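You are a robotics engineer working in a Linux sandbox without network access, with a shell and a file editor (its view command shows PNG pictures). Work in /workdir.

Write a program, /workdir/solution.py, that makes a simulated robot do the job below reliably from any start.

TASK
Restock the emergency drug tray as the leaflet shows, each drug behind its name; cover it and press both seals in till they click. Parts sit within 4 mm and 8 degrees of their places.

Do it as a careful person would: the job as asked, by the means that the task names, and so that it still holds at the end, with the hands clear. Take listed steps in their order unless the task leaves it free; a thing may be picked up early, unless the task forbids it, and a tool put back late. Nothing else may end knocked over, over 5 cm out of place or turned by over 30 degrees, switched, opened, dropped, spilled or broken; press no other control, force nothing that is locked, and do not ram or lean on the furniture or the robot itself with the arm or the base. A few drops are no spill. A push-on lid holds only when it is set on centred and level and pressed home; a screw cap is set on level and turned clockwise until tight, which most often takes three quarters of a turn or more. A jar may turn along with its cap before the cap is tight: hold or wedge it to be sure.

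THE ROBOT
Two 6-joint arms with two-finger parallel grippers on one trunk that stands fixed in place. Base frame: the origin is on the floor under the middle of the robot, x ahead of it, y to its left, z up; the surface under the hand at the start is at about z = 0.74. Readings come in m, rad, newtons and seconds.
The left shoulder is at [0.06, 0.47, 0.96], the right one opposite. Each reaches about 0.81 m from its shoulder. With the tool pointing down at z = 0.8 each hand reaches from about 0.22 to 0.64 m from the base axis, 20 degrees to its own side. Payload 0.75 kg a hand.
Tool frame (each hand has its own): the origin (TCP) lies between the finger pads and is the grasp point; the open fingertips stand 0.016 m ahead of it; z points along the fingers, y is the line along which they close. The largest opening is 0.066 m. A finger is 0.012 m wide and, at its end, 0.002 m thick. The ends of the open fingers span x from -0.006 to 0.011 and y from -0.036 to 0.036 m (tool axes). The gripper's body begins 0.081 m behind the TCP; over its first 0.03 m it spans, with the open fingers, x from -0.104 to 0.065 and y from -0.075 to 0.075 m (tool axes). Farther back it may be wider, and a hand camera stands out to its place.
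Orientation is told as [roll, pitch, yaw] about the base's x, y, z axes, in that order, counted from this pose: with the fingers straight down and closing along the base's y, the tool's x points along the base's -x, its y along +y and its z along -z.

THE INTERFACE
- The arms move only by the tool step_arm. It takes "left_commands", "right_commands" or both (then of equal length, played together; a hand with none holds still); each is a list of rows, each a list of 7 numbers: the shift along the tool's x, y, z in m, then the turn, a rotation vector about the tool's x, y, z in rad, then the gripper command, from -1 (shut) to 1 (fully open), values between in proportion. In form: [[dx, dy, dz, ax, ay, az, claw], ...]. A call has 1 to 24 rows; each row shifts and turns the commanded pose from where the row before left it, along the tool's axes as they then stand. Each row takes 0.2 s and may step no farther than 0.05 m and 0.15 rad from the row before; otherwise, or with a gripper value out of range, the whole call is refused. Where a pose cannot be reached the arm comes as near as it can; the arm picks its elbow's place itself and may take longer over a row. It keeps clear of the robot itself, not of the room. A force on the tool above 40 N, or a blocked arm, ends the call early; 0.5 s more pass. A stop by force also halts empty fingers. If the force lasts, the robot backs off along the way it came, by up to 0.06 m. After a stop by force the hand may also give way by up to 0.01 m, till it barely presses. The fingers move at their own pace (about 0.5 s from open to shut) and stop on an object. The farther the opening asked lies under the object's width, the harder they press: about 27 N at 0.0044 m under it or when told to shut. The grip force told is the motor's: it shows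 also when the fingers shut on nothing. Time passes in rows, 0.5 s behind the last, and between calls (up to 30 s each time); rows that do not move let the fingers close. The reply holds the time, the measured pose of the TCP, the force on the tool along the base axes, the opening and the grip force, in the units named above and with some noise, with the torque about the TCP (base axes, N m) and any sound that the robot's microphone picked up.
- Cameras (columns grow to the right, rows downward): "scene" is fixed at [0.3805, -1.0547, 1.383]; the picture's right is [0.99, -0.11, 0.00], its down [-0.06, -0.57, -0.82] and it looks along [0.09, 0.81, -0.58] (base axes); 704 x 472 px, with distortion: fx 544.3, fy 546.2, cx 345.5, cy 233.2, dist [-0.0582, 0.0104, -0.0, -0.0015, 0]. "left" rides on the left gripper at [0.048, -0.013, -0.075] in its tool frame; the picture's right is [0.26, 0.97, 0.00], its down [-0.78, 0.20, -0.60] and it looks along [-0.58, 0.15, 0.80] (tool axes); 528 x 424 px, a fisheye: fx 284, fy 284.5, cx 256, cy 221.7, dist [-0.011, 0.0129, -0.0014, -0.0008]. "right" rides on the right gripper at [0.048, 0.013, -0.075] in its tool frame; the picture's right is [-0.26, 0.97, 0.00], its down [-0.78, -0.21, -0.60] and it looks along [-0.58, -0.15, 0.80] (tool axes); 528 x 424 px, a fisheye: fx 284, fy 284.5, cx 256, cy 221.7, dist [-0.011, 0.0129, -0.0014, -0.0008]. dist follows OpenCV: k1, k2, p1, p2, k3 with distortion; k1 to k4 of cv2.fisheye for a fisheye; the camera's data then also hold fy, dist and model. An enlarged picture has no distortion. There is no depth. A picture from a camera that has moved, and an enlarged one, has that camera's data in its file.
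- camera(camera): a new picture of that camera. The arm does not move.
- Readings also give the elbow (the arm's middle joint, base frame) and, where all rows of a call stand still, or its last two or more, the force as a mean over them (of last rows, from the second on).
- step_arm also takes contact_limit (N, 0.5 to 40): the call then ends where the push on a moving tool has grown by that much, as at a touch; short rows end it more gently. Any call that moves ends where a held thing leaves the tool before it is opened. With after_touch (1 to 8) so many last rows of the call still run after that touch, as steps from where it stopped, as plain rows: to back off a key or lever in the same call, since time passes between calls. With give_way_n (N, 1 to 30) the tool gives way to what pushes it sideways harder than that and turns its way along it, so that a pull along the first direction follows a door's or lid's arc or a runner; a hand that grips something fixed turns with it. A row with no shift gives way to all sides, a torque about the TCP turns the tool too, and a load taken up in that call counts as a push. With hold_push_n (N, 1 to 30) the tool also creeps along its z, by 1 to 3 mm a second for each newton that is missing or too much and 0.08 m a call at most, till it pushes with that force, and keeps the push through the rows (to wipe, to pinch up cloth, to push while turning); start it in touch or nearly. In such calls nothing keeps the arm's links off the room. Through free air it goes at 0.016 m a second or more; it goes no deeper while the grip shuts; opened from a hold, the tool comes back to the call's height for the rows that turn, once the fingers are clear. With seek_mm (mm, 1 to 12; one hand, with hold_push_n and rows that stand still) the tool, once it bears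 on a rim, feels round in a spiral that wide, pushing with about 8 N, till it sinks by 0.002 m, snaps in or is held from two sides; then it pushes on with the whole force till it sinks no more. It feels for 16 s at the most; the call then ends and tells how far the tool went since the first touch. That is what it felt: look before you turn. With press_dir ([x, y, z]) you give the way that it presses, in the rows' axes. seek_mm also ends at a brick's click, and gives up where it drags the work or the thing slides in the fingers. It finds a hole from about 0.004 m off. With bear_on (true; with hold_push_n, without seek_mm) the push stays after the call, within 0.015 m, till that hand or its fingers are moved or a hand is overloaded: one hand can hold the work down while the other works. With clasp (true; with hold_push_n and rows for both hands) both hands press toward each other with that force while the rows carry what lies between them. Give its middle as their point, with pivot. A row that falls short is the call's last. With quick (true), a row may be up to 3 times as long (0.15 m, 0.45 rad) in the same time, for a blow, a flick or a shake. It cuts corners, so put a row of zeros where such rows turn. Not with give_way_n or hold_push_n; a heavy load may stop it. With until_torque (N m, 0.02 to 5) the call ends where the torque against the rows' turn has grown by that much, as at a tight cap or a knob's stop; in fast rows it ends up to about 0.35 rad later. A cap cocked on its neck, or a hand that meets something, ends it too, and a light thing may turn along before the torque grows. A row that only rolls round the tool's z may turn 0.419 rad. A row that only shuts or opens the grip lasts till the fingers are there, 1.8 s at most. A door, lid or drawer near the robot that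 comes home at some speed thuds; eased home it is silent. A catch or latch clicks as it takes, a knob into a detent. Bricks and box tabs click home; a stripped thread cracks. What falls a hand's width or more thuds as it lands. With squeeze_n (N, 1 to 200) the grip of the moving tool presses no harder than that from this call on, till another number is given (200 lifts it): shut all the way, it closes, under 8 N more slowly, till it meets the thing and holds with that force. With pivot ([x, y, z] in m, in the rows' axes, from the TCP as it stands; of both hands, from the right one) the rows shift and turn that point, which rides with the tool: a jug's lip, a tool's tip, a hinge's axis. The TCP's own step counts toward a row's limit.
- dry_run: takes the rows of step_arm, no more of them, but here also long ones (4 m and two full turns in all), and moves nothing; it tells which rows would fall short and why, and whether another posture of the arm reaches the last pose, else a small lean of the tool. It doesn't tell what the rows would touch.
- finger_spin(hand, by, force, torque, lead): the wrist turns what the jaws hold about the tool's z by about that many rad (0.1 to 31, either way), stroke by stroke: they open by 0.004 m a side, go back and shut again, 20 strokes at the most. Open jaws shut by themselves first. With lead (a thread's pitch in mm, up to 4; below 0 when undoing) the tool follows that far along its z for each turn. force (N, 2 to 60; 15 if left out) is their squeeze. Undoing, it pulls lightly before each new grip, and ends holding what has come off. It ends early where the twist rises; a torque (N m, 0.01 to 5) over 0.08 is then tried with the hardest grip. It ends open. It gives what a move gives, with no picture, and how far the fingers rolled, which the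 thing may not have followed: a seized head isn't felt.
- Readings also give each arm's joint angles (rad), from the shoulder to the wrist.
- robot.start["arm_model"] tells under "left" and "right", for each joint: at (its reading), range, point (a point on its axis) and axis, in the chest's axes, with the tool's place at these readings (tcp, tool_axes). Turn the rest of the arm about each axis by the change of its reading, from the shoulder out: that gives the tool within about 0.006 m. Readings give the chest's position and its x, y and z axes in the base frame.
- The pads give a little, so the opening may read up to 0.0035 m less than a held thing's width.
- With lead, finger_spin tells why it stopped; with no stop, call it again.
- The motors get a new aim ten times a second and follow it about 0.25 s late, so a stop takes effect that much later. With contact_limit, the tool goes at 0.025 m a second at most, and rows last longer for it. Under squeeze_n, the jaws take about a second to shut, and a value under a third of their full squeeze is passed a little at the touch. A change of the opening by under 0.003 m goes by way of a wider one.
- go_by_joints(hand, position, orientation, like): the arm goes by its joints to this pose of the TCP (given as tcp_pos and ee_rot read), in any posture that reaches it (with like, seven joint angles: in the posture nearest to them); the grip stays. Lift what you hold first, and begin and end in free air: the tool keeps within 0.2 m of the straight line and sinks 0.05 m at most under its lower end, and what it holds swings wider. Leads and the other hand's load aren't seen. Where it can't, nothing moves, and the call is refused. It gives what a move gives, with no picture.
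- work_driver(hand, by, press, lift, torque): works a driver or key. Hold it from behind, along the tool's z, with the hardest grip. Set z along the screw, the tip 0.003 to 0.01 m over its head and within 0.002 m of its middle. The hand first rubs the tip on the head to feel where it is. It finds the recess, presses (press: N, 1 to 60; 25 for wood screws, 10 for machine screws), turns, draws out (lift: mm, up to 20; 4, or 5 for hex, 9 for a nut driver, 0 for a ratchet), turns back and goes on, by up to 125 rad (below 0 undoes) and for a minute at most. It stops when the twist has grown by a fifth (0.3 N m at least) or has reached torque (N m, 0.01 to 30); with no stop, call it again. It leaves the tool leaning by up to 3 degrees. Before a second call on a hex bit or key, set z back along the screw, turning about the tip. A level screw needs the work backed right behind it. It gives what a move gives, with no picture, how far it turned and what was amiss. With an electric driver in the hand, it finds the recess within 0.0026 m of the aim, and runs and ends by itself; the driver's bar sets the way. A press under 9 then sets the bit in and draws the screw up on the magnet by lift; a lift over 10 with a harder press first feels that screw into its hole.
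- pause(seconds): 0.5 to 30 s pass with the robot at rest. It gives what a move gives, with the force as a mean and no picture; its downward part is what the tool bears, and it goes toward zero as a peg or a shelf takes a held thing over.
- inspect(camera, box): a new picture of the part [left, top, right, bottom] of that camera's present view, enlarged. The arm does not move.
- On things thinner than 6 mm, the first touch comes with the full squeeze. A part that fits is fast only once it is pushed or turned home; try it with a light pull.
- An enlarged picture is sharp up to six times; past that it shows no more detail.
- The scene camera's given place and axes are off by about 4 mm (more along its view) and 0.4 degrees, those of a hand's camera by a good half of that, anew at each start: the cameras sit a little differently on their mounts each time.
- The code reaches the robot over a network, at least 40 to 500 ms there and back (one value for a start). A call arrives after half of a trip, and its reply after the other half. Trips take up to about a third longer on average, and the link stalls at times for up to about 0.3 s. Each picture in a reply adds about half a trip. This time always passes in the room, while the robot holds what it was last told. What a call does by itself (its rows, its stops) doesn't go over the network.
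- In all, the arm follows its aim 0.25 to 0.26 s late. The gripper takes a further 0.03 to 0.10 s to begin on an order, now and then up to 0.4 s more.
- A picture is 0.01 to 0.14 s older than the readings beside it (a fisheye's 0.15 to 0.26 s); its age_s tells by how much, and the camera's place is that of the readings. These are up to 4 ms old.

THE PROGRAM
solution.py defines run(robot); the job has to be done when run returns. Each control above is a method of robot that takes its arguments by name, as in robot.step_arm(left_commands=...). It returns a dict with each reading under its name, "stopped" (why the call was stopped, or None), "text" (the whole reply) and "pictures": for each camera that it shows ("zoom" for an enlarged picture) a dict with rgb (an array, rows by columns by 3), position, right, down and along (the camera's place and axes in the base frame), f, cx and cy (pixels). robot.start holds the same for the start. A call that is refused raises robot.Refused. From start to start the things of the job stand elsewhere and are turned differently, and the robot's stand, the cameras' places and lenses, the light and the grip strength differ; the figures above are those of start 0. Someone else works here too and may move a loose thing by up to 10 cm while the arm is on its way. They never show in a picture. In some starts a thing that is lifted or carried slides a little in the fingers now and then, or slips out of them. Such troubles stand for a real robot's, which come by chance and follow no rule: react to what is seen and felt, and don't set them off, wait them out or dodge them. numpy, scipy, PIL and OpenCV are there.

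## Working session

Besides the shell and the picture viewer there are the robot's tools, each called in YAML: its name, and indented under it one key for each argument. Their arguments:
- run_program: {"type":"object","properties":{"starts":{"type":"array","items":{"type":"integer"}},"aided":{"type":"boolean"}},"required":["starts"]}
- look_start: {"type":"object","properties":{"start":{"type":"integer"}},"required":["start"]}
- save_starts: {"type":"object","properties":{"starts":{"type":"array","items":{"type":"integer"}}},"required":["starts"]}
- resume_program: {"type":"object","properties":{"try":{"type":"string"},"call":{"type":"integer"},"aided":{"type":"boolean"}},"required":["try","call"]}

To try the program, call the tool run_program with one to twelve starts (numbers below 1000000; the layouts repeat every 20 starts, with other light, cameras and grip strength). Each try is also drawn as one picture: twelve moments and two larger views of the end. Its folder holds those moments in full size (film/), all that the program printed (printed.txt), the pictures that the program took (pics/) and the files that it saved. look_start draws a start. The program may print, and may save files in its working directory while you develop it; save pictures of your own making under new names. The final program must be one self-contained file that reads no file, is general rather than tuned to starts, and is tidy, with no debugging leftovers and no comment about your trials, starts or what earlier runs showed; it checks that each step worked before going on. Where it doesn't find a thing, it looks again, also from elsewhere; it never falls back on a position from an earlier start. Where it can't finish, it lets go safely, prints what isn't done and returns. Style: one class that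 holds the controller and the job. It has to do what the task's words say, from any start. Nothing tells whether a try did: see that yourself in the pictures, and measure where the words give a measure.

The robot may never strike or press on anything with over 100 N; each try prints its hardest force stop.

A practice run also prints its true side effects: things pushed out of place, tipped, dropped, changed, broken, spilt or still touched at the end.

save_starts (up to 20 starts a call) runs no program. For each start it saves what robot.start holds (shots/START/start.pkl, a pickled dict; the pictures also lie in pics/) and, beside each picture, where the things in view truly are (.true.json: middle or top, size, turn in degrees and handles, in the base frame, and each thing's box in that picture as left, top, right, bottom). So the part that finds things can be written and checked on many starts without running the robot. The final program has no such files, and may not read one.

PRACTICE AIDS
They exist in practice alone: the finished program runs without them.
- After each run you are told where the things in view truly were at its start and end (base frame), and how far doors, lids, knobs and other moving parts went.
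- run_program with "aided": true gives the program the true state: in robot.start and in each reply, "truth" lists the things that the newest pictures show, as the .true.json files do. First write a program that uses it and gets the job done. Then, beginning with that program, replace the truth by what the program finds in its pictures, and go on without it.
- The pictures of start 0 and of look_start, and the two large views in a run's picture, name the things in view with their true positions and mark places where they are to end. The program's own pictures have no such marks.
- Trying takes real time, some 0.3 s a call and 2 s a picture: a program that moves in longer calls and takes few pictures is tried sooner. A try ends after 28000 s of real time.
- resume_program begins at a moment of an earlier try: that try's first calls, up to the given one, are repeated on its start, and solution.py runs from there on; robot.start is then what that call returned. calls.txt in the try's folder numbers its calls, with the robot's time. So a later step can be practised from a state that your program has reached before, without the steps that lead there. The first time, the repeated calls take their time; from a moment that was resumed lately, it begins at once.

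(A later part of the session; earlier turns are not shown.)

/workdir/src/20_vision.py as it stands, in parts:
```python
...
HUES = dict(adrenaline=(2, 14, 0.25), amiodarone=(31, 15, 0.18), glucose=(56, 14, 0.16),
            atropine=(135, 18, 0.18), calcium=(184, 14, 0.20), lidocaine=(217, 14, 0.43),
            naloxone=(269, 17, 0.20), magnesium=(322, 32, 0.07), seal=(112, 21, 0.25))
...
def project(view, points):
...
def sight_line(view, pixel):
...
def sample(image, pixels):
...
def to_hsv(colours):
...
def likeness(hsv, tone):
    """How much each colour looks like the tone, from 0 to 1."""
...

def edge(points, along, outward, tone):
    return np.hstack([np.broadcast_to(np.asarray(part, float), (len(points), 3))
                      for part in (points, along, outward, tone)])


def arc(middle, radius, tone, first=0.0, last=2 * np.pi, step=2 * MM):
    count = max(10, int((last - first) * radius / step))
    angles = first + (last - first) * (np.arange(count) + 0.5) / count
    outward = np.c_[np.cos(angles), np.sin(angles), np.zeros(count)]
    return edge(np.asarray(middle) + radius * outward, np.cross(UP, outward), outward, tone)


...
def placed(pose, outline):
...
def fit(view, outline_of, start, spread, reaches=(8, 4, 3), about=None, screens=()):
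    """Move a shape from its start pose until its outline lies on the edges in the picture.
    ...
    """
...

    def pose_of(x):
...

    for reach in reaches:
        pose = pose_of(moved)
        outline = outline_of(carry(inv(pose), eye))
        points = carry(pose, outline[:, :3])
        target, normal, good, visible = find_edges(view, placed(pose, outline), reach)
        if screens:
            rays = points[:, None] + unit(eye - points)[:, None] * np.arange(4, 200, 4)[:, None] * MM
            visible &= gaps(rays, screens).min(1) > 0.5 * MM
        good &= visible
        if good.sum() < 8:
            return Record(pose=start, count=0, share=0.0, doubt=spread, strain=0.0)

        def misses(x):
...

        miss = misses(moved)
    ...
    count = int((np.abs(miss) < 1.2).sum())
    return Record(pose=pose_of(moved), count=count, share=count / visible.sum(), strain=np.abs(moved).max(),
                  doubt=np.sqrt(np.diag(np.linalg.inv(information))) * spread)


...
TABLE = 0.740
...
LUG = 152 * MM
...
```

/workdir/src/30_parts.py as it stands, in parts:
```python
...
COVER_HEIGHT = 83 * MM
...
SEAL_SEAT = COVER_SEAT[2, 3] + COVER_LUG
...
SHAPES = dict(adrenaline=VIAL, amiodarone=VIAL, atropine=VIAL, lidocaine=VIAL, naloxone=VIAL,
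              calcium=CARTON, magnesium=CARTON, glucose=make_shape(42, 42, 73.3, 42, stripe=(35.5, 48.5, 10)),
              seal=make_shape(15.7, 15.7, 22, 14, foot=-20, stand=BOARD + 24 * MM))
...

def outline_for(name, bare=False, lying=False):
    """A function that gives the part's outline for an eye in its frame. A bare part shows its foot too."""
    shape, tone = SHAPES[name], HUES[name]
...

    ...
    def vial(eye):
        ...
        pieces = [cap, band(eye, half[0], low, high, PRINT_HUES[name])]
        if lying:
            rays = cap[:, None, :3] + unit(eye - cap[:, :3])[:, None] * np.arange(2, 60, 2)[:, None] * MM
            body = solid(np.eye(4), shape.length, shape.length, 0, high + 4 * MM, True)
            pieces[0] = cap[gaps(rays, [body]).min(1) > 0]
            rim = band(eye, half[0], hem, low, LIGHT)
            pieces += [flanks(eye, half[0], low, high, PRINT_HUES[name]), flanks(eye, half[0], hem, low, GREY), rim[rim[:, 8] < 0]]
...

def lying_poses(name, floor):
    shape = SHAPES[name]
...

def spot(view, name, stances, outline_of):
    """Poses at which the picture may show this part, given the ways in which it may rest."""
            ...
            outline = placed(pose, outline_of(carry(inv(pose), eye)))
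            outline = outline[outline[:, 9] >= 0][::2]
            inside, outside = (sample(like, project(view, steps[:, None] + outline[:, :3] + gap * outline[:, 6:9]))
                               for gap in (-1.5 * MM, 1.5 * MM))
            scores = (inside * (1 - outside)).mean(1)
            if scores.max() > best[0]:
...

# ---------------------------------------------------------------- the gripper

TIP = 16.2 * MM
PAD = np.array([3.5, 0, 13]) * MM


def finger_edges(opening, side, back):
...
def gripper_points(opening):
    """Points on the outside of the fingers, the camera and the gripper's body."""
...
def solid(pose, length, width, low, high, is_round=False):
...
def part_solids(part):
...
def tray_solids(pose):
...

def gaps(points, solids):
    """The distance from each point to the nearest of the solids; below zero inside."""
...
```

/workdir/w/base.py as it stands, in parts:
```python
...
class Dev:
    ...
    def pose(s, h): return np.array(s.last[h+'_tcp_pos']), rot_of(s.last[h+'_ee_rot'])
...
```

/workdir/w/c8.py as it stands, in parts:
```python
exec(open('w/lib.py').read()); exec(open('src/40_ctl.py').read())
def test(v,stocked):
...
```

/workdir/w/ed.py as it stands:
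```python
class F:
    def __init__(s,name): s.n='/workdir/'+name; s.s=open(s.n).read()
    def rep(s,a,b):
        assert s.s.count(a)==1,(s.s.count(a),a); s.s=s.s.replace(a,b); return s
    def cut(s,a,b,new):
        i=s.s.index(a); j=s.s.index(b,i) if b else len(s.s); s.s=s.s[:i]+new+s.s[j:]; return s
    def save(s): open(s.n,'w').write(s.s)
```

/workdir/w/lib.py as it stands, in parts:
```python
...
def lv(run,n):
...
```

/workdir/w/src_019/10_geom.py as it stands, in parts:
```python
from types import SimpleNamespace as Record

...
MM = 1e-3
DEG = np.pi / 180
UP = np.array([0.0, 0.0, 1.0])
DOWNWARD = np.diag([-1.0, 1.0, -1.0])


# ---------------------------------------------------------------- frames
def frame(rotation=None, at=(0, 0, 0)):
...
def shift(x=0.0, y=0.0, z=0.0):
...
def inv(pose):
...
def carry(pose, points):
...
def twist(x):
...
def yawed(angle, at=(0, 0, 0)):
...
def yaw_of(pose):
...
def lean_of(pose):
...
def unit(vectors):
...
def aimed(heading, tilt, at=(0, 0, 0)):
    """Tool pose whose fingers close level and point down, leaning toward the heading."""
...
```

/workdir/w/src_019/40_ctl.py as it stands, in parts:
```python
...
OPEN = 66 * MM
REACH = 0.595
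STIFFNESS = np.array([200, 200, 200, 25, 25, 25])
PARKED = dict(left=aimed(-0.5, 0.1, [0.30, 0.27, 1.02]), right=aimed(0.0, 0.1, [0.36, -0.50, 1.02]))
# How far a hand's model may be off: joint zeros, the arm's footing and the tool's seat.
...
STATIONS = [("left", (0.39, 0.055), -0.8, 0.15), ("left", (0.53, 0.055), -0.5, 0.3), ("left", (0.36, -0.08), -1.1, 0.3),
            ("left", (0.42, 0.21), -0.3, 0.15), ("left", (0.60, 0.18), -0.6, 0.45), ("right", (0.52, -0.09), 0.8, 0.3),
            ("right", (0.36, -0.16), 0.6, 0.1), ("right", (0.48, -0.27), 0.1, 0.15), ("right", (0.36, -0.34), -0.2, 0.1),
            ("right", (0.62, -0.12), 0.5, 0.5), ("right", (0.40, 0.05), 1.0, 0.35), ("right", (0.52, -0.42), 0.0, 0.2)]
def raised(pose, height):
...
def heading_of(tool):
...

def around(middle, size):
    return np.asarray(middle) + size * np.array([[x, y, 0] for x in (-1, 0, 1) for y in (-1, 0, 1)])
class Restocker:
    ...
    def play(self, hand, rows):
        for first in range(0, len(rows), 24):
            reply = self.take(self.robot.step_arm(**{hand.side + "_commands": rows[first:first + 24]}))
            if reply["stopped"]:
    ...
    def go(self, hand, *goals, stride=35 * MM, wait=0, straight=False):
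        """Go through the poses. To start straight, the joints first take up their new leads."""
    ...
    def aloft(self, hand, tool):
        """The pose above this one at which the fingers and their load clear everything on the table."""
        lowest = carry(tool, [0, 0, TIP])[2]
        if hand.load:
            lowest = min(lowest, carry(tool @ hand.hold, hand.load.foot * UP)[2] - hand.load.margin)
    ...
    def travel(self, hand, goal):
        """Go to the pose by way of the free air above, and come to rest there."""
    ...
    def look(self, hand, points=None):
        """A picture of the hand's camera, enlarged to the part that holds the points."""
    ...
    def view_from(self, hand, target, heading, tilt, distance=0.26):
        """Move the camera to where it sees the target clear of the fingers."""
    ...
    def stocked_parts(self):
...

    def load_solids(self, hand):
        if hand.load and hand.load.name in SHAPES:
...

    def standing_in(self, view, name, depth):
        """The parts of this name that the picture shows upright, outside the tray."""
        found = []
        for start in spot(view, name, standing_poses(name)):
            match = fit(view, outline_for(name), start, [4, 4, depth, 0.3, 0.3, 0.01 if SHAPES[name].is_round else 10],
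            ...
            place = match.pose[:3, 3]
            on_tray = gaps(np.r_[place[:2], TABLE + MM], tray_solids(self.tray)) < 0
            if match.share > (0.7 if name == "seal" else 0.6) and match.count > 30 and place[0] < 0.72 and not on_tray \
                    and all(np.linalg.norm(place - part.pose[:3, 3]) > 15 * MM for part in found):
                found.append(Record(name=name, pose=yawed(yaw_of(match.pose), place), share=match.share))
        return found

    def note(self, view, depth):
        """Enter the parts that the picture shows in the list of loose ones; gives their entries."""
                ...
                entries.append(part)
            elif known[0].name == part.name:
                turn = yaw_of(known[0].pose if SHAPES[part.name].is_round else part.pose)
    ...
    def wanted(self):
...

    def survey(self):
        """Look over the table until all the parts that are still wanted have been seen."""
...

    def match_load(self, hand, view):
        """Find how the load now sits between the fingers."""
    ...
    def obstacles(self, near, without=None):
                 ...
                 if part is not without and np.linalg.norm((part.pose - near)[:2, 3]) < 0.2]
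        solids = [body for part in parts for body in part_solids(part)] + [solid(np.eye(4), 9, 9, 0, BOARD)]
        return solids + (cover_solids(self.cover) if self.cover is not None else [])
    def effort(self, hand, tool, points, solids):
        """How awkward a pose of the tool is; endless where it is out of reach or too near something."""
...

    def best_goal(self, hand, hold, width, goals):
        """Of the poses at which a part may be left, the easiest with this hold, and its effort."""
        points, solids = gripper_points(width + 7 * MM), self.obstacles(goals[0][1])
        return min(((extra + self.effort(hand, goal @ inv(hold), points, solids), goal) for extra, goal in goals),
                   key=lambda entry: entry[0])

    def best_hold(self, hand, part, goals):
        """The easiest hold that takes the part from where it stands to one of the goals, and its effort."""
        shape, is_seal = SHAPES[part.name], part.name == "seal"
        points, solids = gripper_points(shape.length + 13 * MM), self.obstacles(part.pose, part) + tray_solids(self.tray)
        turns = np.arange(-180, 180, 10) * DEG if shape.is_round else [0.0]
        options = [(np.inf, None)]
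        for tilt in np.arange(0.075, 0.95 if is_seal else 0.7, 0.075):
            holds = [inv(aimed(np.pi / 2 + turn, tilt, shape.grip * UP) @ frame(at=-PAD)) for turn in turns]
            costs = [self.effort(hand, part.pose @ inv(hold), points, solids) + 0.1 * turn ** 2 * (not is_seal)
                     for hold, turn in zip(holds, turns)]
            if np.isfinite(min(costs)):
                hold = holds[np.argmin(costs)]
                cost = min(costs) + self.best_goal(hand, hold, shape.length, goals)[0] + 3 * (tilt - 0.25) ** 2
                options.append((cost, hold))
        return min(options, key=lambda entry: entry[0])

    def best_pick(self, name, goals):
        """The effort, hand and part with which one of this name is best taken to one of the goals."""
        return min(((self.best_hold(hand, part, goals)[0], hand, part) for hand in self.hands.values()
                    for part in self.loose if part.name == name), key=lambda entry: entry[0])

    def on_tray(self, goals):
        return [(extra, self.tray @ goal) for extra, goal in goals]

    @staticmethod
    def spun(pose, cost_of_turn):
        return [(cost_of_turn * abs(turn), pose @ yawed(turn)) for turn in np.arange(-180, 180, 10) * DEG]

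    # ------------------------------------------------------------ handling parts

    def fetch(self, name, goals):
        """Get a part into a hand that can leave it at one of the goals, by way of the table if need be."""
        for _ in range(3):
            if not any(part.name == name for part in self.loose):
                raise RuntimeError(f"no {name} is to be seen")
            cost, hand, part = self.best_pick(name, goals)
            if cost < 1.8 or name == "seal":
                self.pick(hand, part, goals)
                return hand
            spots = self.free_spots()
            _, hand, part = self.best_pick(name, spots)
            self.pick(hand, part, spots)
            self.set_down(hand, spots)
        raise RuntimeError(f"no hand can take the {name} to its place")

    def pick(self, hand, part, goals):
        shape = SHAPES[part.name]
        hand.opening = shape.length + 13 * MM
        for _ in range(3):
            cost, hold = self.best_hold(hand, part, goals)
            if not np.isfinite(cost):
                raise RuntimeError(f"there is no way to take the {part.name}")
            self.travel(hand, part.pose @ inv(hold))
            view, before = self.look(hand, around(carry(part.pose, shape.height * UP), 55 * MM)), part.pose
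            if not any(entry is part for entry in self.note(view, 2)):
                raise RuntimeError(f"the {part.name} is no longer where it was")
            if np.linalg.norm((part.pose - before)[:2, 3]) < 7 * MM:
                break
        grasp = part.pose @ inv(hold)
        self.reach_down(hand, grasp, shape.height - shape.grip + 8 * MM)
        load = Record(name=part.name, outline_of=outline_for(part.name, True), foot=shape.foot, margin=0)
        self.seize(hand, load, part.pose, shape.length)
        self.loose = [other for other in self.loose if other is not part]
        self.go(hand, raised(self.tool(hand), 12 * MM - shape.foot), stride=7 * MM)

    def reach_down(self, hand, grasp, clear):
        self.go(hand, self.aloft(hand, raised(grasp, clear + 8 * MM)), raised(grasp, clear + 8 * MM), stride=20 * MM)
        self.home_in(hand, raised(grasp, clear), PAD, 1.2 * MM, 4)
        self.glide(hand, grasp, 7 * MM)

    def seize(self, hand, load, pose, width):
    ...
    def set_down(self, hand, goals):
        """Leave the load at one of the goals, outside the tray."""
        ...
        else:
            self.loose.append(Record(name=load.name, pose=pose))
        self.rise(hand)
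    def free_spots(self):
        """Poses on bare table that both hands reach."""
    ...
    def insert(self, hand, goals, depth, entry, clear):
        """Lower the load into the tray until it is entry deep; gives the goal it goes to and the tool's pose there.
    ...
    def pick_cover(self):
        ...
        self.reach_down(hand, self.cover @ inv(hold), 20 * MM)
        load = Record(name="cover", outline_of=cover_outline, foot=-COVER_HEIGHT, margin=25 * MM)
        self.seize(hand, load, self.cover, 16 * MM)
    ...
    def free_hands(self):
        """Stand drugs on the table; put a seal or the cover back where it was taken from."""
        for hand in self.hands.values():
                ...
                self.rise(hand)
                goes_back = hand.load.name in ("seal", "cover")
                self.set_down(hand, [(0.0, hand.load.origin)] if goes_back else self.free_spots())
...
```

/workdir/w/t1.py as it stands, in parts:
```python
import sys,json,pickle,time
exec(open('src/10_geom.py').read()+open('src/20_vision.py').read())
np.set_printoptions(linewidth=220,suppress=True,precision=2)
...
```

View /workdir/w/a.png

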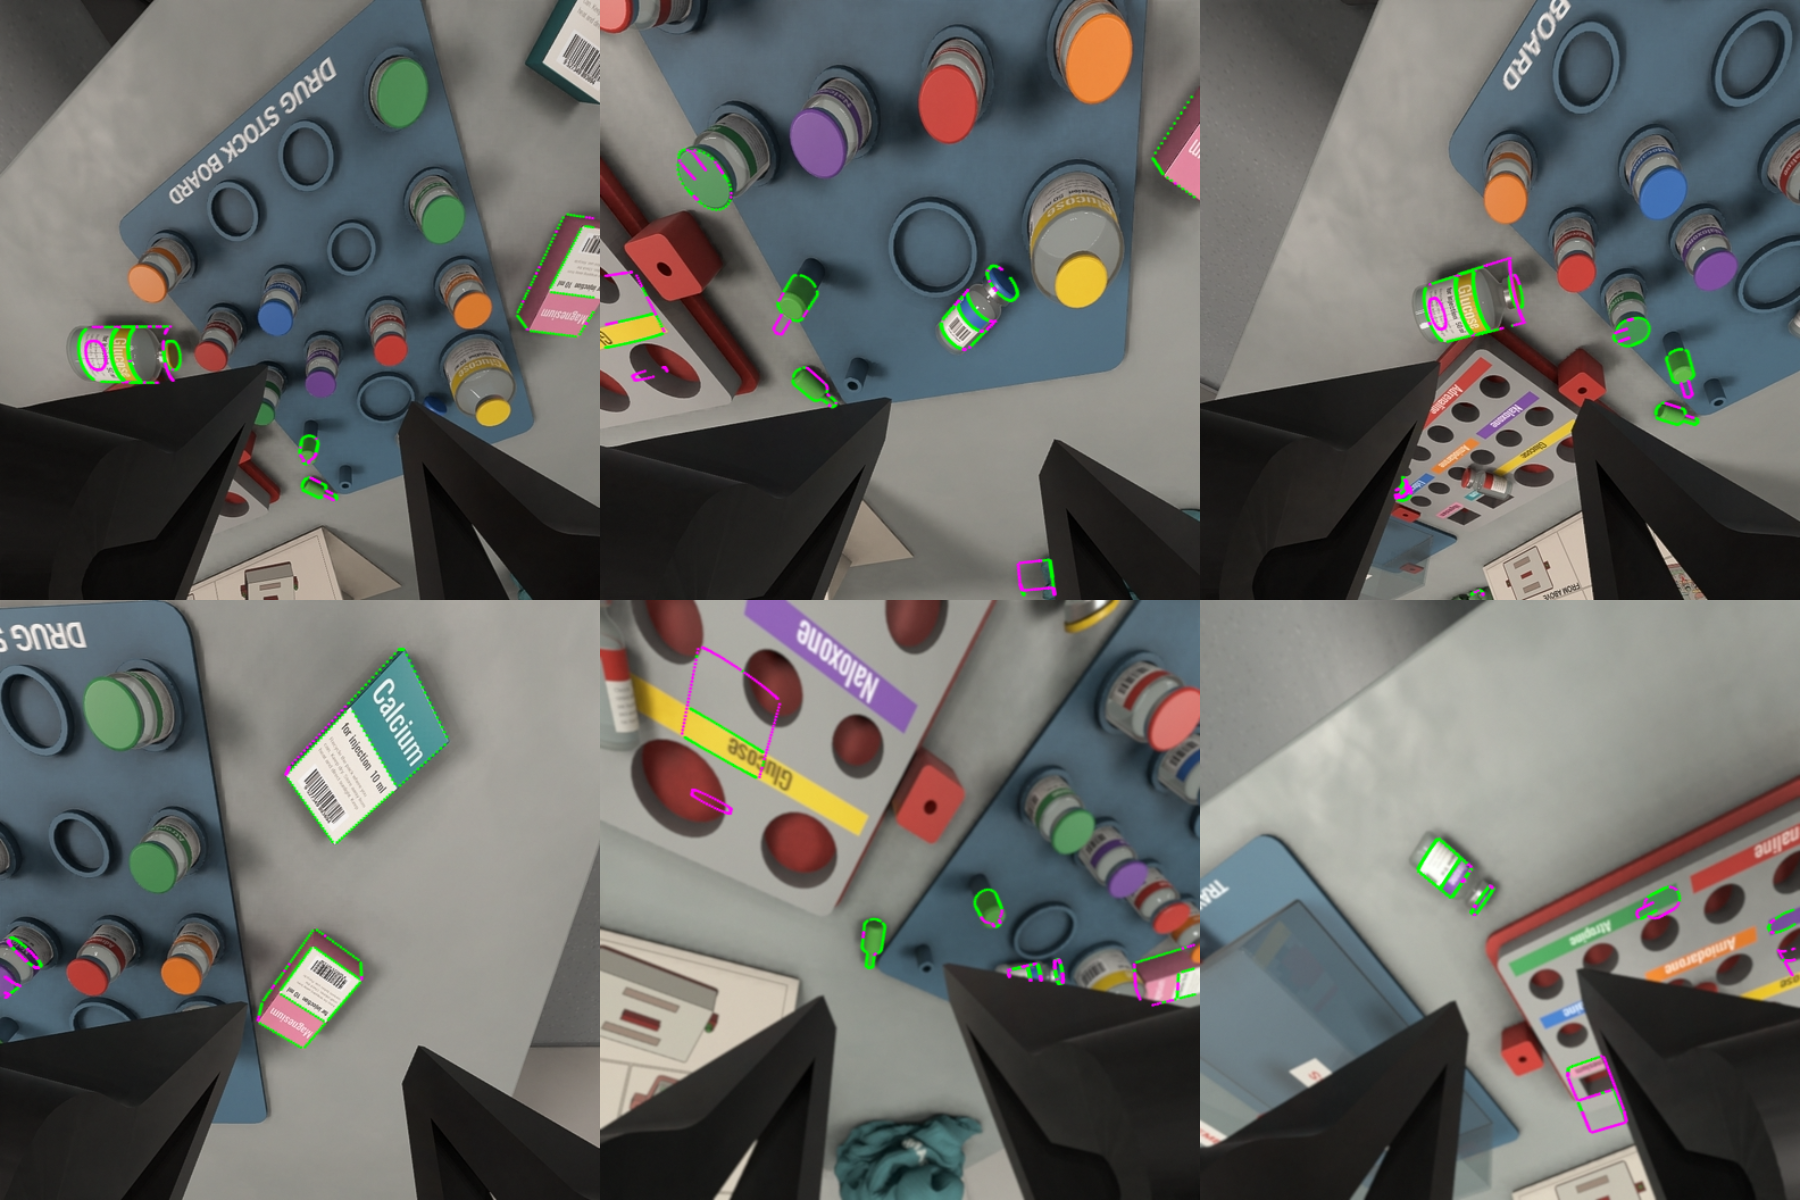

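```bash
cd /workdir && python3 - <<'E'
import sys; sys.path.insert(0,'w')
from ed import F
f=F('src/30_parts.py')
f.rep('''def outline_for(name, bare=False, lying=False):
    """A function that gives the part's outline for an eye in its frame. A bare part shows its foot too."""''',
'''def outline_for(name, bare=False, astray=False):
    """A function that gives the part's outline for an eye in its frame.

    A bare part shows its foot too, and one that is astray may be seen from any side.
    """''').rep("        if lying:\n","        if astray:\n")
f.cut("def lying_poses","def spot(",'''def lying_poses(name):
    """A vial lies level or propped up by its foot; a carton lies on a broad or a narrow side."""
    shape = SHAPES[name]
    ways = [(shape.length, 0, 0), (shape.length + 24 * MM, 20, 0) if shape.is_round else (shape.width, 0, 90)]
    return [yawed(heading * DEG, (BOARD - 2 * MM + size / 2) * UP) @ twist([0, 0, 0, 0, (90 + pitch) * DEG, 0]) @ yawed(spin * DEG)
            for heading in range(0, 360, 12) for size, pitch, spin in ways]


def middle_of(part):
    return carry(part.pose, SHAPES[part.name].height / 2 * UP)


def is_lying(part):
    return lean_of(part.pose) > 0.5


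def breadth(shape, hold):
    """The size of a held part between the fingers."""
    return shape.length if abs(hold[1, 0]) > 0.5 else shape.width


''')
f.save()

f=F('src/40_ctl.py')
f.rep('''def around(middle''','''def slant_of(tool):
    return np.pi - lean_of(tool)


def around(middle''')
f.rep('''        lowest = carry(tool, [0, 0, TIP])[2]
''','''        lowest = carry(tool, GRIPPER_CORNERS)[:, 2].min()
''')
f.rep("for start in spot(view, name, standing_poses(name)):","for start in spot(view, name, standing_poses(name), outline_for(name)):")
f.rep('''            on_tray = gaps(np.r_[place[:2], TABLE + MM], tray_solids(self.tray)) < 0
            if match.share > (0.7 if name == "seal" else 0.6) and match.count > 30 and place[0] < 0.72 and not on_tray \\
                    and all(np.linalg.norm(place - part.pose[:3, 3]) > 15 * MM for part in found):
                found.append(Record(name=name, pose=yawed(yaw_of(match.pose), place), share=match.share))
''','''            if match.share > (0.7 if name == "seal" else 0.6) and match.count > 30 and place[0] < FARTHEST \\
                    and not self.over_tray(place) and all(np.linalg.norm(place - part.pose[:3, 3]) > 15 * MM for part in found):
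                found.append(Record(name=name, pose=yawed(yaw_of(match.pose), place), astray=False))
''')
f.rep('''    def standing_in(self''','''    def over_tray(self, place):
        return gaps(np.r_[place[:2], TABLE + MM], tray_solids(self.tray)) < 0

    def standing_in(self''')
f.rep("REACH = 0.595\n","REACH = 0.595\nFARTHEST = 0.72\n")
f.rep("            elif known[0].name == part.name:","            elif known[0].name == part.name and not known[0].astray:")
f.cut("    def survey(self):","    def match_load",'''    def missing(self, name):
        return self.wanted().count(name) > sum(part.name == name for part in self.loose)

    def survey(self):
        """Look over the table until all the parts that are still wanted have been seen."""
        self.loose, self.relay, views = [], None, []
        for side, (x, y), heading, tilt in STATIONS:
            self.view_from(self.hands[side], np.array([x, y, BOARD + 40 * MM]), heading, tilt, 0.27)
            views.append(self.look(self.hands[side], around([x, y, BOARD + 40 * MM], 0.1)))
            self.note(views[-1], 1)
            if not any(map(self.missing, SHAPES)):
                return
        for name in filter(self.missing, SHAPES):
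            self.find_astray(views, name)

    def match_astray(self, view, part):
        """The part as the picture shows it near this pose, however it lies or leans; or None."""
        axis, eye = part.pose[:3, 2], view.pose[:3, 3]
        screens = [body for other in self.loose + self.stocked_parts() if other is not part for body in part_solids(other)]
        match = fit(view, outline_for(part.name, True, True), part.pose, [5, 5, 4, 6, 10, 10], (14, 9, 6, 4, 3),
                    about=yawed(np.arctan2(axis[1], axis[0]), middle_of(part)), screens=screens)
        found = Record(name=part.name, pose=match.pose, astray=True, worth=match.count * match.share ** 3)
        middle = middle_of(found)
        sunk = max(0.0, TABLE + SHAPES[part.name].width / 2 - middle[2])
        found.pose = frame(at=(eye - middle) * sunk / (eye - middle)[2]) @ found.pose
        is_free = gaps(middle, screens + tray_solids(self.tray)) > 3 * MM and middle[0] < FARTHEST
        return found if match.share > 0.55 and match.count > 40 and match.strain < 4 and is_free else None

    def find_astray(self, views, name):
        """Search the pictures for parts of this name that have fallen over or onto the tray."""
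        found = [self.match_astray(view, Record(name=name, pose=start))
                 for stances in (lying_poses(name), standing_poses(name)) for floor in (BOARD, FOAM) for view in views
                 for start in spot(view, name, [raised(stance, floor - BOARD) for stance in stances], outline_for(name, True, True))]
        for part in sorted(filter(None, found), key=lambda part: -part.worth):
            if self.missing(name) and gaps(middle_of(part), self.obstacles(part.pose)) > 3 * MM:
                self.loose.append(part)

    def is_still_there(self, hand, part):
        """Take a close look at a part and correct its pose."""
        shape = SHAPES[part.name]
        view = self.look(hand, around(carry(part.pose, (shape.grip if part.astray else shape.height) * UP), 55 * MM))
        if not part.astray:
            return any(entry is part for entry in self.note(view, 2))
        found = self.match_astray(view, part)
        part.pose = (found or part).pose
        return found is not None

''')
f.rep("+ [solid(np.eye(4), 9, 9, 0, BOARD)]","+ [solid(np.eye(4), 9, 9, 0, TABLE - MM)]")
f.rep('''        points, solids = gripper_points(width + 7 * MM), self.obstacles(goals[0][1])
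''','''        points, solids = gripper_points(width + 7 * MM), self.obstacles(goals[0][1], part)
        if not self.over_tray(goals[0][1][:3, 3]):
            solids += tray_solids(self.tray)
''').rep("def best_goal(self, hand, hold, width, goals):","def best_goal(self, hand, hold, width, goals, part=None):")
f.cut("    def best_hold(self","    def on_tray",'''    def best_hold(self, hand, part, goals):
        """The easiest hold that takes the part from where it is to one of the goals, and its effort."""
        shape, is_seal = SHAPES[part.name], part.name == "seal"
        solids, options = self.obstacles(part.pose, part) + tray_solids(self.tray), [(np.inf, None)]
        points = {size: gripper_points(size + 13 * MM) for size in (shape.length, shape.width)}
        turns = np.arange(-180, 180, 10 if shape.is_round else 90) * DEG if shape.is_round or part.astray else [0.0]
        tilts = np.arange(-2.45, 2.5, 0.1) if part.astray else np.arange(0.075, 0.95 if is_seal else 0.7, 0.075)
        for tilt in tilts:
            grasps = [(np.inf, None, None)]
            for turn in turns:
                hold = inv(aimed(np.pi / 2 + turn, tilt, shape.grip * UP) @ frame(at=-PAD))
                tool = part.pose @ inv(hold)
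                if slant_of(tool) < 1 and abs(tool[2, 1]) < 0.35:
                    cost = 4 * tool[2, 1] ** 2 if is_seal or part.astray else 0.1 * turn ** 2
                    grasps.append((cost + self.effort(hand, tool, points[breadth(shape, hold)], solids), hold, tool))
            cost, hold, tool = min(grasps, key=lambda entry: entry[0])
            if np.isfinite(cost):
                more, goal = self.best_goal(hand, hold, breadth(shape, hold), goals, part)
                options.append((cost + more + 1.5 * sum((slant_of(pose) - 0.25) ** 2 for pose in (tool, goal @ inv(hold))), hold))
        return min(options, key=lambda entry: entry[0])

    def best_pick(self, parts, goals):
        """The effort, hand and part with which one of the parts is best taken to one of the goals."""
        return min(((self.best_hold(hand, part, goals)[0], hand, part) for hand in self.hands.values() for part in parts),
                   key=lambda entry: entry[0])

    def lying_spots(self, part, goals):
        """Poses in which to lay a fallen part on bare table so that it can be taken on from there to one of the goals."""
        shape, axis, spots = SHAPES[part.name], part.pose[:3, 2], []
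        level = twist([0, 0, 0, *(unit(np.cross(UP, axis)) * (np.pi / 2 - lean_of(part.pose)))]) @ frame(part.pose[:3, :3])
        place = self.free_spots()[0][1][:3, 3] + (shape.length if abs(level[2, 0]) > 0.7 else shape.width) / 2 * UP
        others, self.loose = self.loose, [other for other in self.loose if other is not part]
        for turn in np.arange(0, 360, 30) * DEG:
            laid = Record(name=part.name, pose=yawed(turn, place) @ level @ shift(z=-shape.height / 2), astray=True)
            spots.append((self.best_pick([laid], goals)[0], laid.pose))
        self.loose = others
        return spots

''')
f.cut("    def fetch(self","    def reach_down",'''    def fetch(self, name, goals):
        """Get a part into a hand that can leave it at one of the goals, by way of the table if need be."""
        parts = [part for part in self.loose if part.name == name]
        parts = [part for part in parts if self.over_tray(middle_of(part))] or parts
        if not parts:
            raise RuntimeError(f"no {name} is to be seen")
        for _ in range(4):
            cost, hand, part = self.best_pick(parts, goals)
            if np.isfinite(cost) if name == "seal" else cost < 1.8 and not is_lying(part):
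                self.pick(hand, part, goals)
                return hand
            spots = goals if name == "seal" else self.free_spots()
            cost, hand, part = self.best_pick(parts, spots)
            if not np.isfinite(cost) and any(map(is_lying, parts)):
                part = next(filter(is_lying, parts))
                spots = self.lying_spots(part, spots)
                hand = self.best_pick([part], spots)[1]
            self.pick(hand, part, spots)
            self.set_down(hand, spots)
            parts = self.loose[-1:]
        raise RuntimeError(f"no hand can take the {name} to its place")

    def pick(self, hand, part, goals):
        shape = SHAPES[part.name]
        for _ in range(3):
            cost, hold = self.best_hold(hand, part, goals)
            if not np.isfinite(cost):
                raise RuntimeError(f"there is no way to take the {part.name}")
            hand.opening, before = breadth(shape, hold) + 13 * MM, part.pose
            self.travel(hand, part.pose @ inv(hold))
            if not self.is_still_there(hand, part):
                raise RuntimeError(f"the {part.name} is no longer where it was")
            if np.linalg.norm((part.pose - before)[:2, 3]) < 7 * MM:
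                break
        ends = carry(part.pose, np.outer([shape.foot, shape.height], UP))[:, 2]
        bulge = shape.length / 2 * np.sin(lean_of(part.pose))
        self.reach_down(hand, part.pose @ inv(hold), ends.max() + bulge - carry(part.pose, shape.grip * UP)[2] + 8 * MM)
        load = Record(name=part.name, outline_of=outline_for(part.name, True, part.astray), foot=shape.foot,
                      margin=bulge + max(0.0, ends[0] - ends[1]), astray=part.astray)
        self.seize(hand, load, part.pose, breadth(shape, hold))
        self.loose = [other for other in self.loose if other is not part]
        self.go(hand, raised(self.tool(hand), 12 * MM - shape.foot), stride=7 * MM)

''')
f.rep("self.loose.append(Record(name=load.name, pose=pose))","self.loose.append(Record(name=load.name, pose=pose, astray=lean_of(pose) > 0.05))")
f.rep("foot=-COVER_HEIGHT, margin=25 * MM)","foot=-COVER_HEIGHT, margin=25 * MM, astray=False)")
f.rep('''goes_back = hand.load.name in ("seal", "cover")''','''goes_back = hand.load.astray or hand.load.name in ("seal", "cover")''')
f.rep('"""Stand drugs on the table; put a seal or the cover back where it was taken from."""','"""Stand drugs on the table; put a fallen one, a seal or the cover back where it was taken from."""')
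f.save()
f=F('src/30_parts.py')
f.rep("PAD = np.array([3.5, 0, 13]) * MM\n","PAD = np.array([3.5, 0, 13]) * MM\nGRIPPER_CORNERS = np.array([[0, 0, TIP / MM], [64, 0, -63], [-104, 0, -81]]) * MM\n").save()
E
cat w/plan.py
```

```text
exec(open('solution.py').read())
import json
class Rb: pass
for s in range(20):
    r=Rb(); r.start=pickle.load(open(f'shots/{s}/start.pkl','rb')); d=Restocker(r)
    T=json.load(open(__import__('glob').glob(f'shots/{s}/pics/*scene.true.json')[0])); T=T if isinstance(T,list) else T.get('things',T)
    t=[x for x in T if 'tray' in x['name']][0]
    d.tray=yawed(t['yaw']*DEG,[*t['centre'][:2],FOAM]); d.cover=d.tray@COVER_SEAT; d.covered=True; d.ceiling=FOAM+.105
    d.loose=[Record(name='seal',pose=yawed(-np.pi/2,[x,-.023,.769])) for x in (.5,.568)]; o=f'{s} {mm(d.tray[:2,3])} {yaw_of(d.tray)/DEG:.0f}'
    for end in (-1,1):
        g=d.on_tray(d.spun(shift(end*LUG,0,SEAL_SEAT+8*MM),0)); c,h,p=d.best_pick('seal',g)
        if np.isfinite(c):
            hold=d.best_hold(h,p,g)[1]; G=d.best_goal(h,hold,.016,g)[1]@inv(hold); o+=f' | {h.side} c{c:.2f} x{p.pose[0,3]} tilt{np.arccos(-G[2,2]):.2f} head{heading_of(G)/DEG:.0f} q{d.angles_for(h,G).round(1)}'; d.loose=[q for q in d.loose if q is not p]
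        else: o+=' | none'
    print(o)
```

```bash
cd /workdir && cat > w/off.py <<'E'
exec(open('w/lib.py').read()); exec(open('src/40_ctl.py').read())
def mm(p): return (np.asarray(p)*1e3).round().astype(int).tolist()
class Rb: pass
def ctl(run,views):
    r=Rb(); r.start=pickle.load(open(f'runs/{run}/start.pkl','rb')); d=Restocker(r)
    V=[lv(run,n) for n in views]
    for v in V: h=d.hands[v.side]; h.model=v.model_; h.mount=v.mount; v.hand=h
    d.tray=V[-1].tray; d.stocked=V[-1].stocked
    def free_spots():
        places=np.stack([*np.meshgrid(.34+np.arange(-.12,.121,.003),-.11+np.arange(-.12,.121,.003)),np.full((81,81),TABLE)],-1)
        d.relay=places,np.clip(-.062-places[...,1],0,1); return Restocker.free_spots(d)
    d.free_spots=free_spots
    return d,V
def descr(d,h,p,goals):
    c,hold=d.best_hold(h,p,goals)
    if not np.isfinite(c): return 'none'
    t=p.pose@inv(hold); g=d.best_goal(h,hold,breadth(SHAPES[p.name],hold),goals,p)[1]@inv(hold)
    sg=lambda t:np.sign(-t[2,0])*slant_of(t)
    return f'{h.side} c{c:.2f} pick {sg(t):.2f}/{heading_of(t)/DEG:.0f} goal {sg(g):.2f}/{heading_of(g)/DEG:.0f}'
def plan(d,p):
    t0=time.time()
    spots=d.on_tray(d.spun(shift(-LUG,0,SEAL_SEAT+8*MM),0)) if p.name=='seal' else d.free_spots()
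    c,h,_=d.best_pick([p],spots)
    if np.isfinite(c): return 'UP '+descr(d,h,p,spots)+f' t{time.time()-t0:.1f}'
    if not is_lying(p): return 'none'
    spots=d.lying_spots(p,spots); c,h,_=d.best_pick([p],spots)
    return 'LAY '+descr(d,h,p,spots)+f' ok{sum(np.isfinite(s[0]) for s in spots)} t{time.time()-t0:.1f}'
E
cat > w/ly2.py <<'E'
exec(open('w/off.py').read())
for run,a in (('021_start4',19),('021_start1',19),('021_start3',19),('021_start7',17),('018_start44',14)):
    d,V=ctl(run,range(a,a+12)); print('==',run)
    for v in V: d.note(v,1)
    T=[t for v in V for t in v.truth if t.get('tilt',0)>10]
    for name in filter(d.missing,SHAPES):
        n=len(d.loose); t0=time.time(); d.find_astray(V,name); print(name,len(d.loose)-n,f't{time.time()-t0:.1f}','still missing' if d.missing(name) else '',{tuple(t['centre']) for t in T if t['name'].startswith(name)})
    for p in d.loose:
        if p.astray:
            c=middle_of(p); tr=[t for t in T if t['name'].startswith(p.name) and np.linalg.norm(c-t['centre'])<.04]
            print('  ',p.name,mm(c),round(lean_of(p.pose)/DEG),round(np.arctan2(p.pose[1,2],p.pose[0,2])/DEG),round(p.worth),tr and (mm(c-tr[0]['centre']),tr[0]['tilt']),plan(d,p))
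E
python3 w/ly2.py
```

```text
== 021_start4Traceback (most recent call last):
  File "/workdir/w/ly2.py", line 7, in <module>
    n=len(d.loose); t0=time.time(); d.find_astray(V,name); print(name,len(d.loose)-n,f't{time.time()-t0:.1f}','still missing' if d.missing(name) else '',{tuple(t['centre']) for t in T if t['name'].startswith(name)})
                                    ~~~~~~~~~~~~~^^^^^^^^
  File "<string>", line 456, in find_astray
  File "<string>", line 573, in spot
  File "<string>", line 573, in <genexpr>
  File "<string>", line 187, in sample
cv2.error: OpenCV(4.12.0) /io/opencv/modules/imgproc/src/imgwarp.cpp:1703: error: (-215:Assertion failed) !_map1.empty() in function 'remap'
```

```bash
cd /workdir && python3 - <<'E'
import sys; sys.path.insert(0,'w')
from ed import F
f=F('src/30_parts.py')
f.rep("            outline = outline[outline[:, 9] >= 0][::2]\n","            outline = outline[outline[:, 9] >= 0][::2]\n            if len(outline) < 10:\n                continue\n").save()
f=F('src/20_vision.py')
f.rep("""    for reach in reaches:
        pose = pose_of(moved)
        outline = outline_of(carry(inv(pose), eye))
""","""    nothing = Record(pose=start, count=0, share=0.0, strain=0.0)
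    for reach in reaches:
        pose = pose_of(moved)
        outline = outline_of(carry(inv(pose), eye))
        if len(outline) < 8:
            return nothing
""").rep("            return Record(pose=start, count=0, share=0.0, doubt=spread, strain=0.0)\n","            return nothing\n")
f.rep(""", strain=np.abs(moved).max(),
                  doubt=np.sqrt(np.diag(np.linalg.inv(information))) * spread)""",", strain=np.abs(moved).max())").save()
E
grep -n doubt src/*.py; python3 w/ly2.py
```

```text
Still running in the background as job /tmp/bash_jobs.1000/3d2aff61b8c1 (pid 6675).
```

```bash
cat /tmp/bash_jobs.1000/3d2aff61b8c1/stdout; nproc; uptime
```

```text
2
 04:24:53 up  5:39,  0 users,  load average: 1.06, 0.93, 0.64
```

```bash
kill -- -$(cat /tmp/bash_jobs.1000/3d2aff61b8c1/pid); cd /workdir; cat > w/ly3.py <<'E'
exec(open('w/off.py').read())
import cProfile,pstats
d,V=ctl('021_start4',range(19,31))
for v in V: d.note(v,1)
print(list(filter(d.missing,SHAPES)),flush=True)
pr=cProfile.Profile(); pr.enable(); d.find_astray(V,'glucose'); pr.disable(); pstats.Stats(pr).sort_stats('cumtime').print_stats(12)
pr=cProfile.Profile(); pr.enable(); print(plan(d,d.loose[-1])); pr.disable(); pstats.Stats(pr).sort_stats('cumtime').print_stats(12)
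E
timeout 500 python3 -u w/ly3.py | cut -c1-130 | grep -v '^$'
```

```text
['adrenaline', 'lidocaine', 'naloxone', 'calcium', 'magnesium', 'glucose']
         6840736 function calls in 75.941 seconds
   Ordered by: cumulative time
   List reduced from 177 to 12 due to restriction <12>
   ncalls  tottime  percall  cumtime  percall filename:lineno(function)
        1    0.005    0.005   75.941   75.941 <string>:452(find_astray)
       48    0.998    0.021   67.878    1.414 <string>:558(spot)
     9291    8.451    0.001   37.834    0.004 <string>:577(<genexpr>)
     3280    1.122    0.000   27.361    0.008 <string>:505(vial)
     8744   14.378    0.002   24.728    0.003 <string>:159(project)
    19530    1.578    0.000   12.843    0.001 <string>:225(arc)
    26609   11.842    0.000   11.860    0.000 <string>:32(carry)
     3280    0.935    0.000    8.991    0.003 <string>:265(cylinder)
     6560    0.311    0.000    8.901    0.001 <string>:281(band)
     9840    1.064    0.000    8.765    0.001 <string>:256(flanks)
       34    0.007    0.000    7.996    0.235 <string>:439(match_astray)
       34    0.365    0.011    7.901    0.232 <string>:336(fit)
LAY none ok12 t41.9
         4432951 function calls (4429749 primitive calls) in 41.912 seconds
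   Ordered by: cumulative time
   List reduced from 130 to 12 due to restriction <12>
   ncalls  tottime  percall  cumtime  percall filename:lineno(function)
        1    0.000    0.000   41.912   41.912 <string>:20(plan)
       29    2.046    0.071   41.871    1.444 <string>:515(best_hold)
  3299/97    0.078    0.000   41.410    0.427 {built-in method builtins.min}
       14    0.000    0.000   41.410    2.958 <string>:536(best_pick)
       42    0.004    0.000   41.409    0.986 <string>:538(<genexpr>)
        1    0.001    0.001   38.693   38.693 <string>:541(lying_spots)
    20696    1.275    0.000   19.266    0.001 <string>:494(effort)
      421    0.066    0.000   17.442    0.041 <string>:507(best_goal)
    15577    0.275    0.000   14.651    0.001 <string>:512(<genexpr>)
     6627    7.237    0.001    9.488    0.001 <string>:650(gaps)
    52200    1.160    0.000    8.968    0.000 <string>:64(aimed)
   132453    0.942    0.000    8.343    0.000 <string>:36(twist)
```

```bash
cd /workdir && python3 - <<'E'
import sys; sys.path.insert(0,'w')
from ed import F
f=F('src/30_parts.py')
f.cut("def spot(view","\n\n# ---------------------------------------------------------------- the gripper",'''def spot(view, name, stances, outline_of, may_be=None):
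    """Poses at which the picture may show this part, given the ways in which it may rest and a test of its place."""
    like = likeness(to_hsv(view.image), HUES[name]).astype(np.float32)
    _, _, stats, middles = cv2.connectedComponentsWithStats((like > 0.5).astype(np.uint8))
    ticks = np.arange(-18, 19, 2) * MM
    steps = np.array([[x, y, 0] for x in ticks for y in ticks])
    marks = [carry(stance, (SHAPES[name].height - 6 * MM) * UP) for stance in stances]
    eye, found = view.pose[:3, 3], []
    for area, middle in zip(stats[1:, cv2.CC_STAT_AREA], middles[1:]):
        way, best = sight_line(view, middle), (0.3, None)
        distance = (marks[0][2] - eye[2]) / min(way[2], -0.3)
        place = eye + distance * way
        if way[2] > -0.3 or not 40 < area * (distance / view.focal[0] / MM) ** 2 < 4000 or (may_be and not may_be(place)):
            continue
        shifts = project(view, place + steps[:, None]) - project(view, place)
        for stance, mark in zip(stances, marks):
            pose = frame(at=eye + (mark[2] - eye[2]) / way[2] * way - mark) @ stance
            outline = placed(pose, outline_of(carry(inv(pose), eye)))
            outline = outline[outline[:, 9] >= 0][::2]
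            if len(outline) >= 10:
                inside, outside = (sample(like, shifts + project(view, outline[:, :3] + gap * outline[:, 6:9]))
                                   for gap in (-1.5 * MM, 1.5 * MM))
                scores = (inside * (1 - outside)).mean(1)
                if scores.max() > best[0]:
                    best = scores.max(), frame(at=steps[scores.argmax()]) @ pose
        if best[1] is not None:
            found.append(best)
    return [pose for _, pose in sorted(found, key=lambda entry: -entry[0])]
''')
f.rep('''def gaps(points, solids):''','''def is_hidden(points, eye, solids):
    rays = points[..., None, :] + unit(eye - points)[..., None, :] * np.arange(4, 200, 4)[:, None] * MM
    return gaps(rays, solids).min(-1) < 0.5 * MM


def gaps(points, solids):''')
f.rep('''            rays = cap[:, None, :3] + unit(eye - cap[:, :3])[:, None] * np.arange(2, 60, 2)[:, None] * MM
            body = solid(np.eye(4), shape.length, shape.length, 0, high + 4 * MM, True)
            pieces[0] = cap[gaps(rays, [body]).min(1) > 0]
''','''            pieces[0] = cap[~is_hidden(cap[:, :3], eye, [solid(np.eye(4), shape.length, shape.width, 0, high + 4 * MM, True)])]
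''')
f.save()
f=F('src/20_vision.py')
f.rep('''        points = carry(pose, outline[:, :3])
        target,''','''        target,''').rep('''        if screens:
            rays = points[:, None] + unit(eye - points)[:, None] * np.arange(4, 200, 4)[:, None] * MM
            visible &= gaps(rays, screens).min(1) > 0.5 * MM
''','''        if screens:
            visible &= ~is_hidden(carry(pose, outline[:, :3]), eye, screens)
''').rep("np.cross(UP, outward), outward, tone)","outward[:, [1, 0, 2]] * [-1, 1, 0], outward, tone)")
f.cut("def edge(","def arc(",'''def edge(points, along, outward, tone):
    rows = np.empty((len(points), 12))
    rows[:, :3], rows[:, 3:6], rows[:, 6:9], rows[:, 9:] = points, along, outward, tone
    return rows


''').save()
f=F('src/40_ctl.py')
f.cut("    def find_astray(self","    def is_still_there",'''    def find_astray(self, views, name):
        """Search the pictures for parts of this name that have fallen over or onto the tray."""
        known, found = self.part_solids_but(None), []
        for view, floor, stances in product(views, (BOARD, FOAM), (lying_poses(name), standing_poses(name))):
            def may_be(place):
                return (place[0] < FARTHEST and self.over_tray(place) == (floor == FOAM)
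                        and not is_hidden(place, view.pose[:3, 3], known))

            starts = spot(view, name, [raised(stance, floor - BOARD) for stance in stances], outline_for(name, True, True), may_be)
            found += [self.match_astray(view, Record(name=name, pose=start)) for start in starts]
        for part in sorted(filter(None, found), key=lambda part: -part.worth):
            if self.missing(name) and gaps(middle_of(part), self.part_solids_but(None)) > 3 * MM:
                self.loose.append(part)

''')
f.rep("        screens = [body for other in self.loose + self.stocked_parts() if other is not part for body in part_solids(other)]\n","        screens = self.part_solids_but(part)\n")
f.rep('''    def load_solids(self''','''    def part_solids_but(self, one):
        return [body for part in self.loose + self.stocked_parts() if part is not one for body in part_solids(part)]

    def load_solids(self''')
f.cut("        shape, is_seal = SHAPES[part.name], part.name","    def best_pick",'''        shape, is_seal = SHAPES[part.name], part.name == "seal"
        solids, grasps, best = self.obstacles(part.pose, part) + tray_solids(self.tray), [], (np.inf, None)
        points = {size: gripper_points(size + 13 * MM) for size in (shape.length, shape.width)}
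        turns = np.arange(-180, 180, 10 if shape.is_round else 90) * DEG if shape.is_round or part.astray else [0.0]
        spins = [yawed(turn) for turn in turns]
        for tilt in np.arange(-2.45, 2.5, 0.1) if part.astray else np.arange(0.075, 0.95 if is_seal else 0.7, 0.075):
            leaning, options = aimed(np.pi / 2, tilt, shape.grip * UP) @ frame(at=-PAD), []
            for turn, spin in zip(turns, spins):
                tool = part.pose @ spin @ leaning
                if tool[2, 2] < -0.55 and abs(tool[2, 1]) < 0.35:
                    hold = inv(spin @ leaning)
                    cost = slant_cost(tool) + (4 * tool[2, 1] ** 2 if is_seal or part.astray else 0.1 * turn ** 2)
                    options.append((cost + self.effort(hand, tool, points[breadth(shape, hold)], solids), hold))
            grasps += sorted(options, key=first)[:1]
        for cost, hold in sorted(grasps, key=first):
            if cost < best[0]:
                more, goal = self.best_goal(hand, hold, breadth(shape, hold), goals, part)
                best = min(best, (cost + more + slant_cost(goal @ inv(hold)), hold), key=first)
        return best

''')
f.rep('''def slant_of(tool):
    return np.pi - lean_of(tool)
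''','''def slant_cost(tool):
    """The hand works best leaning a little."""
    return 1.5 * (np.pi - lean_of(tool) - 0.25) ** 2
''')
f.s=f.s.replace("key=lambda entry: entry[0]","key=first")
f.rep("for first in range(0, len(rows), 24):","for begin in range(0, len(rows), 24):").rep("rows[first:first + 24]","rows[begin:begin + 24]")
f.save()
f=F('src/10_geom.py')
f.rep("from types import","from itertools import product\nfrom operator import itemgetter\nfrom types import").rep("DOWNWARD = np.diag([-1.0, 1.0, -1.0])\n","DOWNWARD = np.diag([-1.0, 1.0, -1.0])\nby_cost = itemgetter(0)\n").save()
f=F('src/40_ctl.py'); f.s=f.s.replace("key=first","key=by_cost"); f.save()
f=F('w/off.py'); f.rep("slant_of(t)","(np.pi-lean_of(t))").save()
E
timeout 550 python3 -u w/ly2.py
```

```text
== 021_start4
adrenaline 1 t57.5  {(0.498, -0.243, 0.786)}
lidocaine 1 t13.1  {(0.539, 0.07, 0.758)}
naloxone 1 t7.0  {(0.336, -0.379, 0.752)}
calcium 1 t5.7  {(0.348, 0.237, 0.753)}
magnesium 1 t9.8  set()
glucose 1 t8.7  {(0.361, -0.103, 0.761)}
   adrenaline [495, -249, 782] 88 -166 36 ([-3, -6, -4], 90) UP right c3.18 pick -0.49/-166 goal 1.05/-50 t1.3
   lidocaine [538, 68, 755] 87 127 78 ([-1, -2, -3], 90) UP left c2.68 pick -0.40/128 goal 1.15/-40 t0.5
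   naloxone [329, -379, 752] 85 25 118 ([-7, 0, 0], 90) UP right c1.68 pick -0.44/25 goal 1.05/-50 t1.2
   calcium [347, 237, 753] 90 127 80 ([-1, 0, 0], 90) LAY none ok10 t6.5
   magnesium [472, 203, 753] 91 -38 82 [] LAY none ok9 t7.4
   glucose [358, -103, 761] 87 61 171 ([-3, 0, 0], 90) LAY none ok12 t15.3
== 021_start1
adrenaline 1 t52.7  {(0.486, -0.26, 0.786)}
lidocaine 0 t22.6 still missing {(0.767, 0.205, 0.752)}
naloxone 1 t5.5  {(0.336, -0.38, 0.752)}
calcium 1 t4.3  {(0.348, 0.236, 0.753)}
glucose 1 t8.1  {(0.359, -0.108, 0.761)}
seal 1 t4.5  set()
   adrenaline [488, -265, 781] 88 -166 66 ([2, -5, -5], 91) UP right c5.34 pick -0.38/-166 goal 1.15/-40 t0.7
   naloxone [336, -381, 752] 86 26 131 ([0, -1, 0], 90) UP right c1.98 pick -0.45/26 goal 1.05/-40 t1.3
   calcium [343, 236, 753] 89 124 70 ([-5, 0, 0], 90) UP left c3.07 pick -0.30/124 goal 1.25/-30 t0.5
   glucose [357, -108, 761] 88 62 171 ([-2, 0, 0], 90) UP right c2.00 pick -0.42/62 goal 1.15/-30 t2.0
   seal [566, -101, 748] 91 -137 71 [] LAY right c4.41 pick 0.23/43 goal 0.22/13 ok12 t10.4
== 021_start3
adrenaline 1 t49.6  {(0.493, -0.274, 0.786)}
lidocaine 0 t5.8 still missing {(0.751, 0.202, 0.752)}
naloxone 0 t3.1 still missing {(-7.472, 13.948, -60.02)}
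calcium 1 t4.3  {(0.352, 0.241, 0.753)}
glucose 1 t8.2  {(0.349, -0.104, 0.761)}
seal 1 t5.4  set()
   adrenaline [497, -272, 783] 86 -141 114 ([4, 2, -3], 90) UP right c2.64 pick -0.46/-141 goal 1.05/-60 t1.0
   calcium [349, 241, 757] 100 99 36 ([-3, 0, 4], 90) UP left c2.18 pick -0.70/99 goal 1.05/-40 t0.5
   glucose [350, -103, 761] 88 89 177 ([1, 1, 0], 90) UP right c1.71 pick -0.38/89 goal 1.15/-90 t1.6
   seal [563, -100, 748] 90 -135 80 [] LAY right c4.88 pick 0.22/45 goal 0.22/15 ok12 t7.8
== 021_start7
adrenaline 1 t48.9  {(0.48, -0.28, 0.786)}
naloxone 1 t5.0  {(0.315, -0.386, 0.752)}
calcium 1 t4.2  {(0.345, 0.244, 0.753)}
seal 1 t6.1  set()
   adrenaline [492, -271, 785] 87 179 91 ([12, 9, -1], 91) UP right c1.68 pick -0.77/179 goal 0.75/-50 t1.8
   naloxone [328, -380, 752] 85 26 128 ([13, 6, 0], 90) UP right c1.67 pick -0.44/26 goal 1.05/-50 t1.1
   calcium [349, 251, 753] 91 129 140 ([4, 7, 0], 90) UP left c4.02 pick -0.23/129 goal 1.35/-30 t0.3
   seal [560, -49, 752] 90 158 61 [] UP right c3.06 pick 0.54/-22 goal -1.05/-107 t0.5
== 018_start44
magnesium 1 t11.7  set()
glucose 1 t10.0  {(0.542, 0.044, 0.77)}
   magnesium [626, 40, 753] 95 -6 47 [] LAY none ok9 t7.7
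   glucose [538, 40, 771] 110 -13 101 ([-4, -4, 1], 109) LAY left c5.40 pick 0.54/-17 goal 0.89/-43 ok12 t15.2
```

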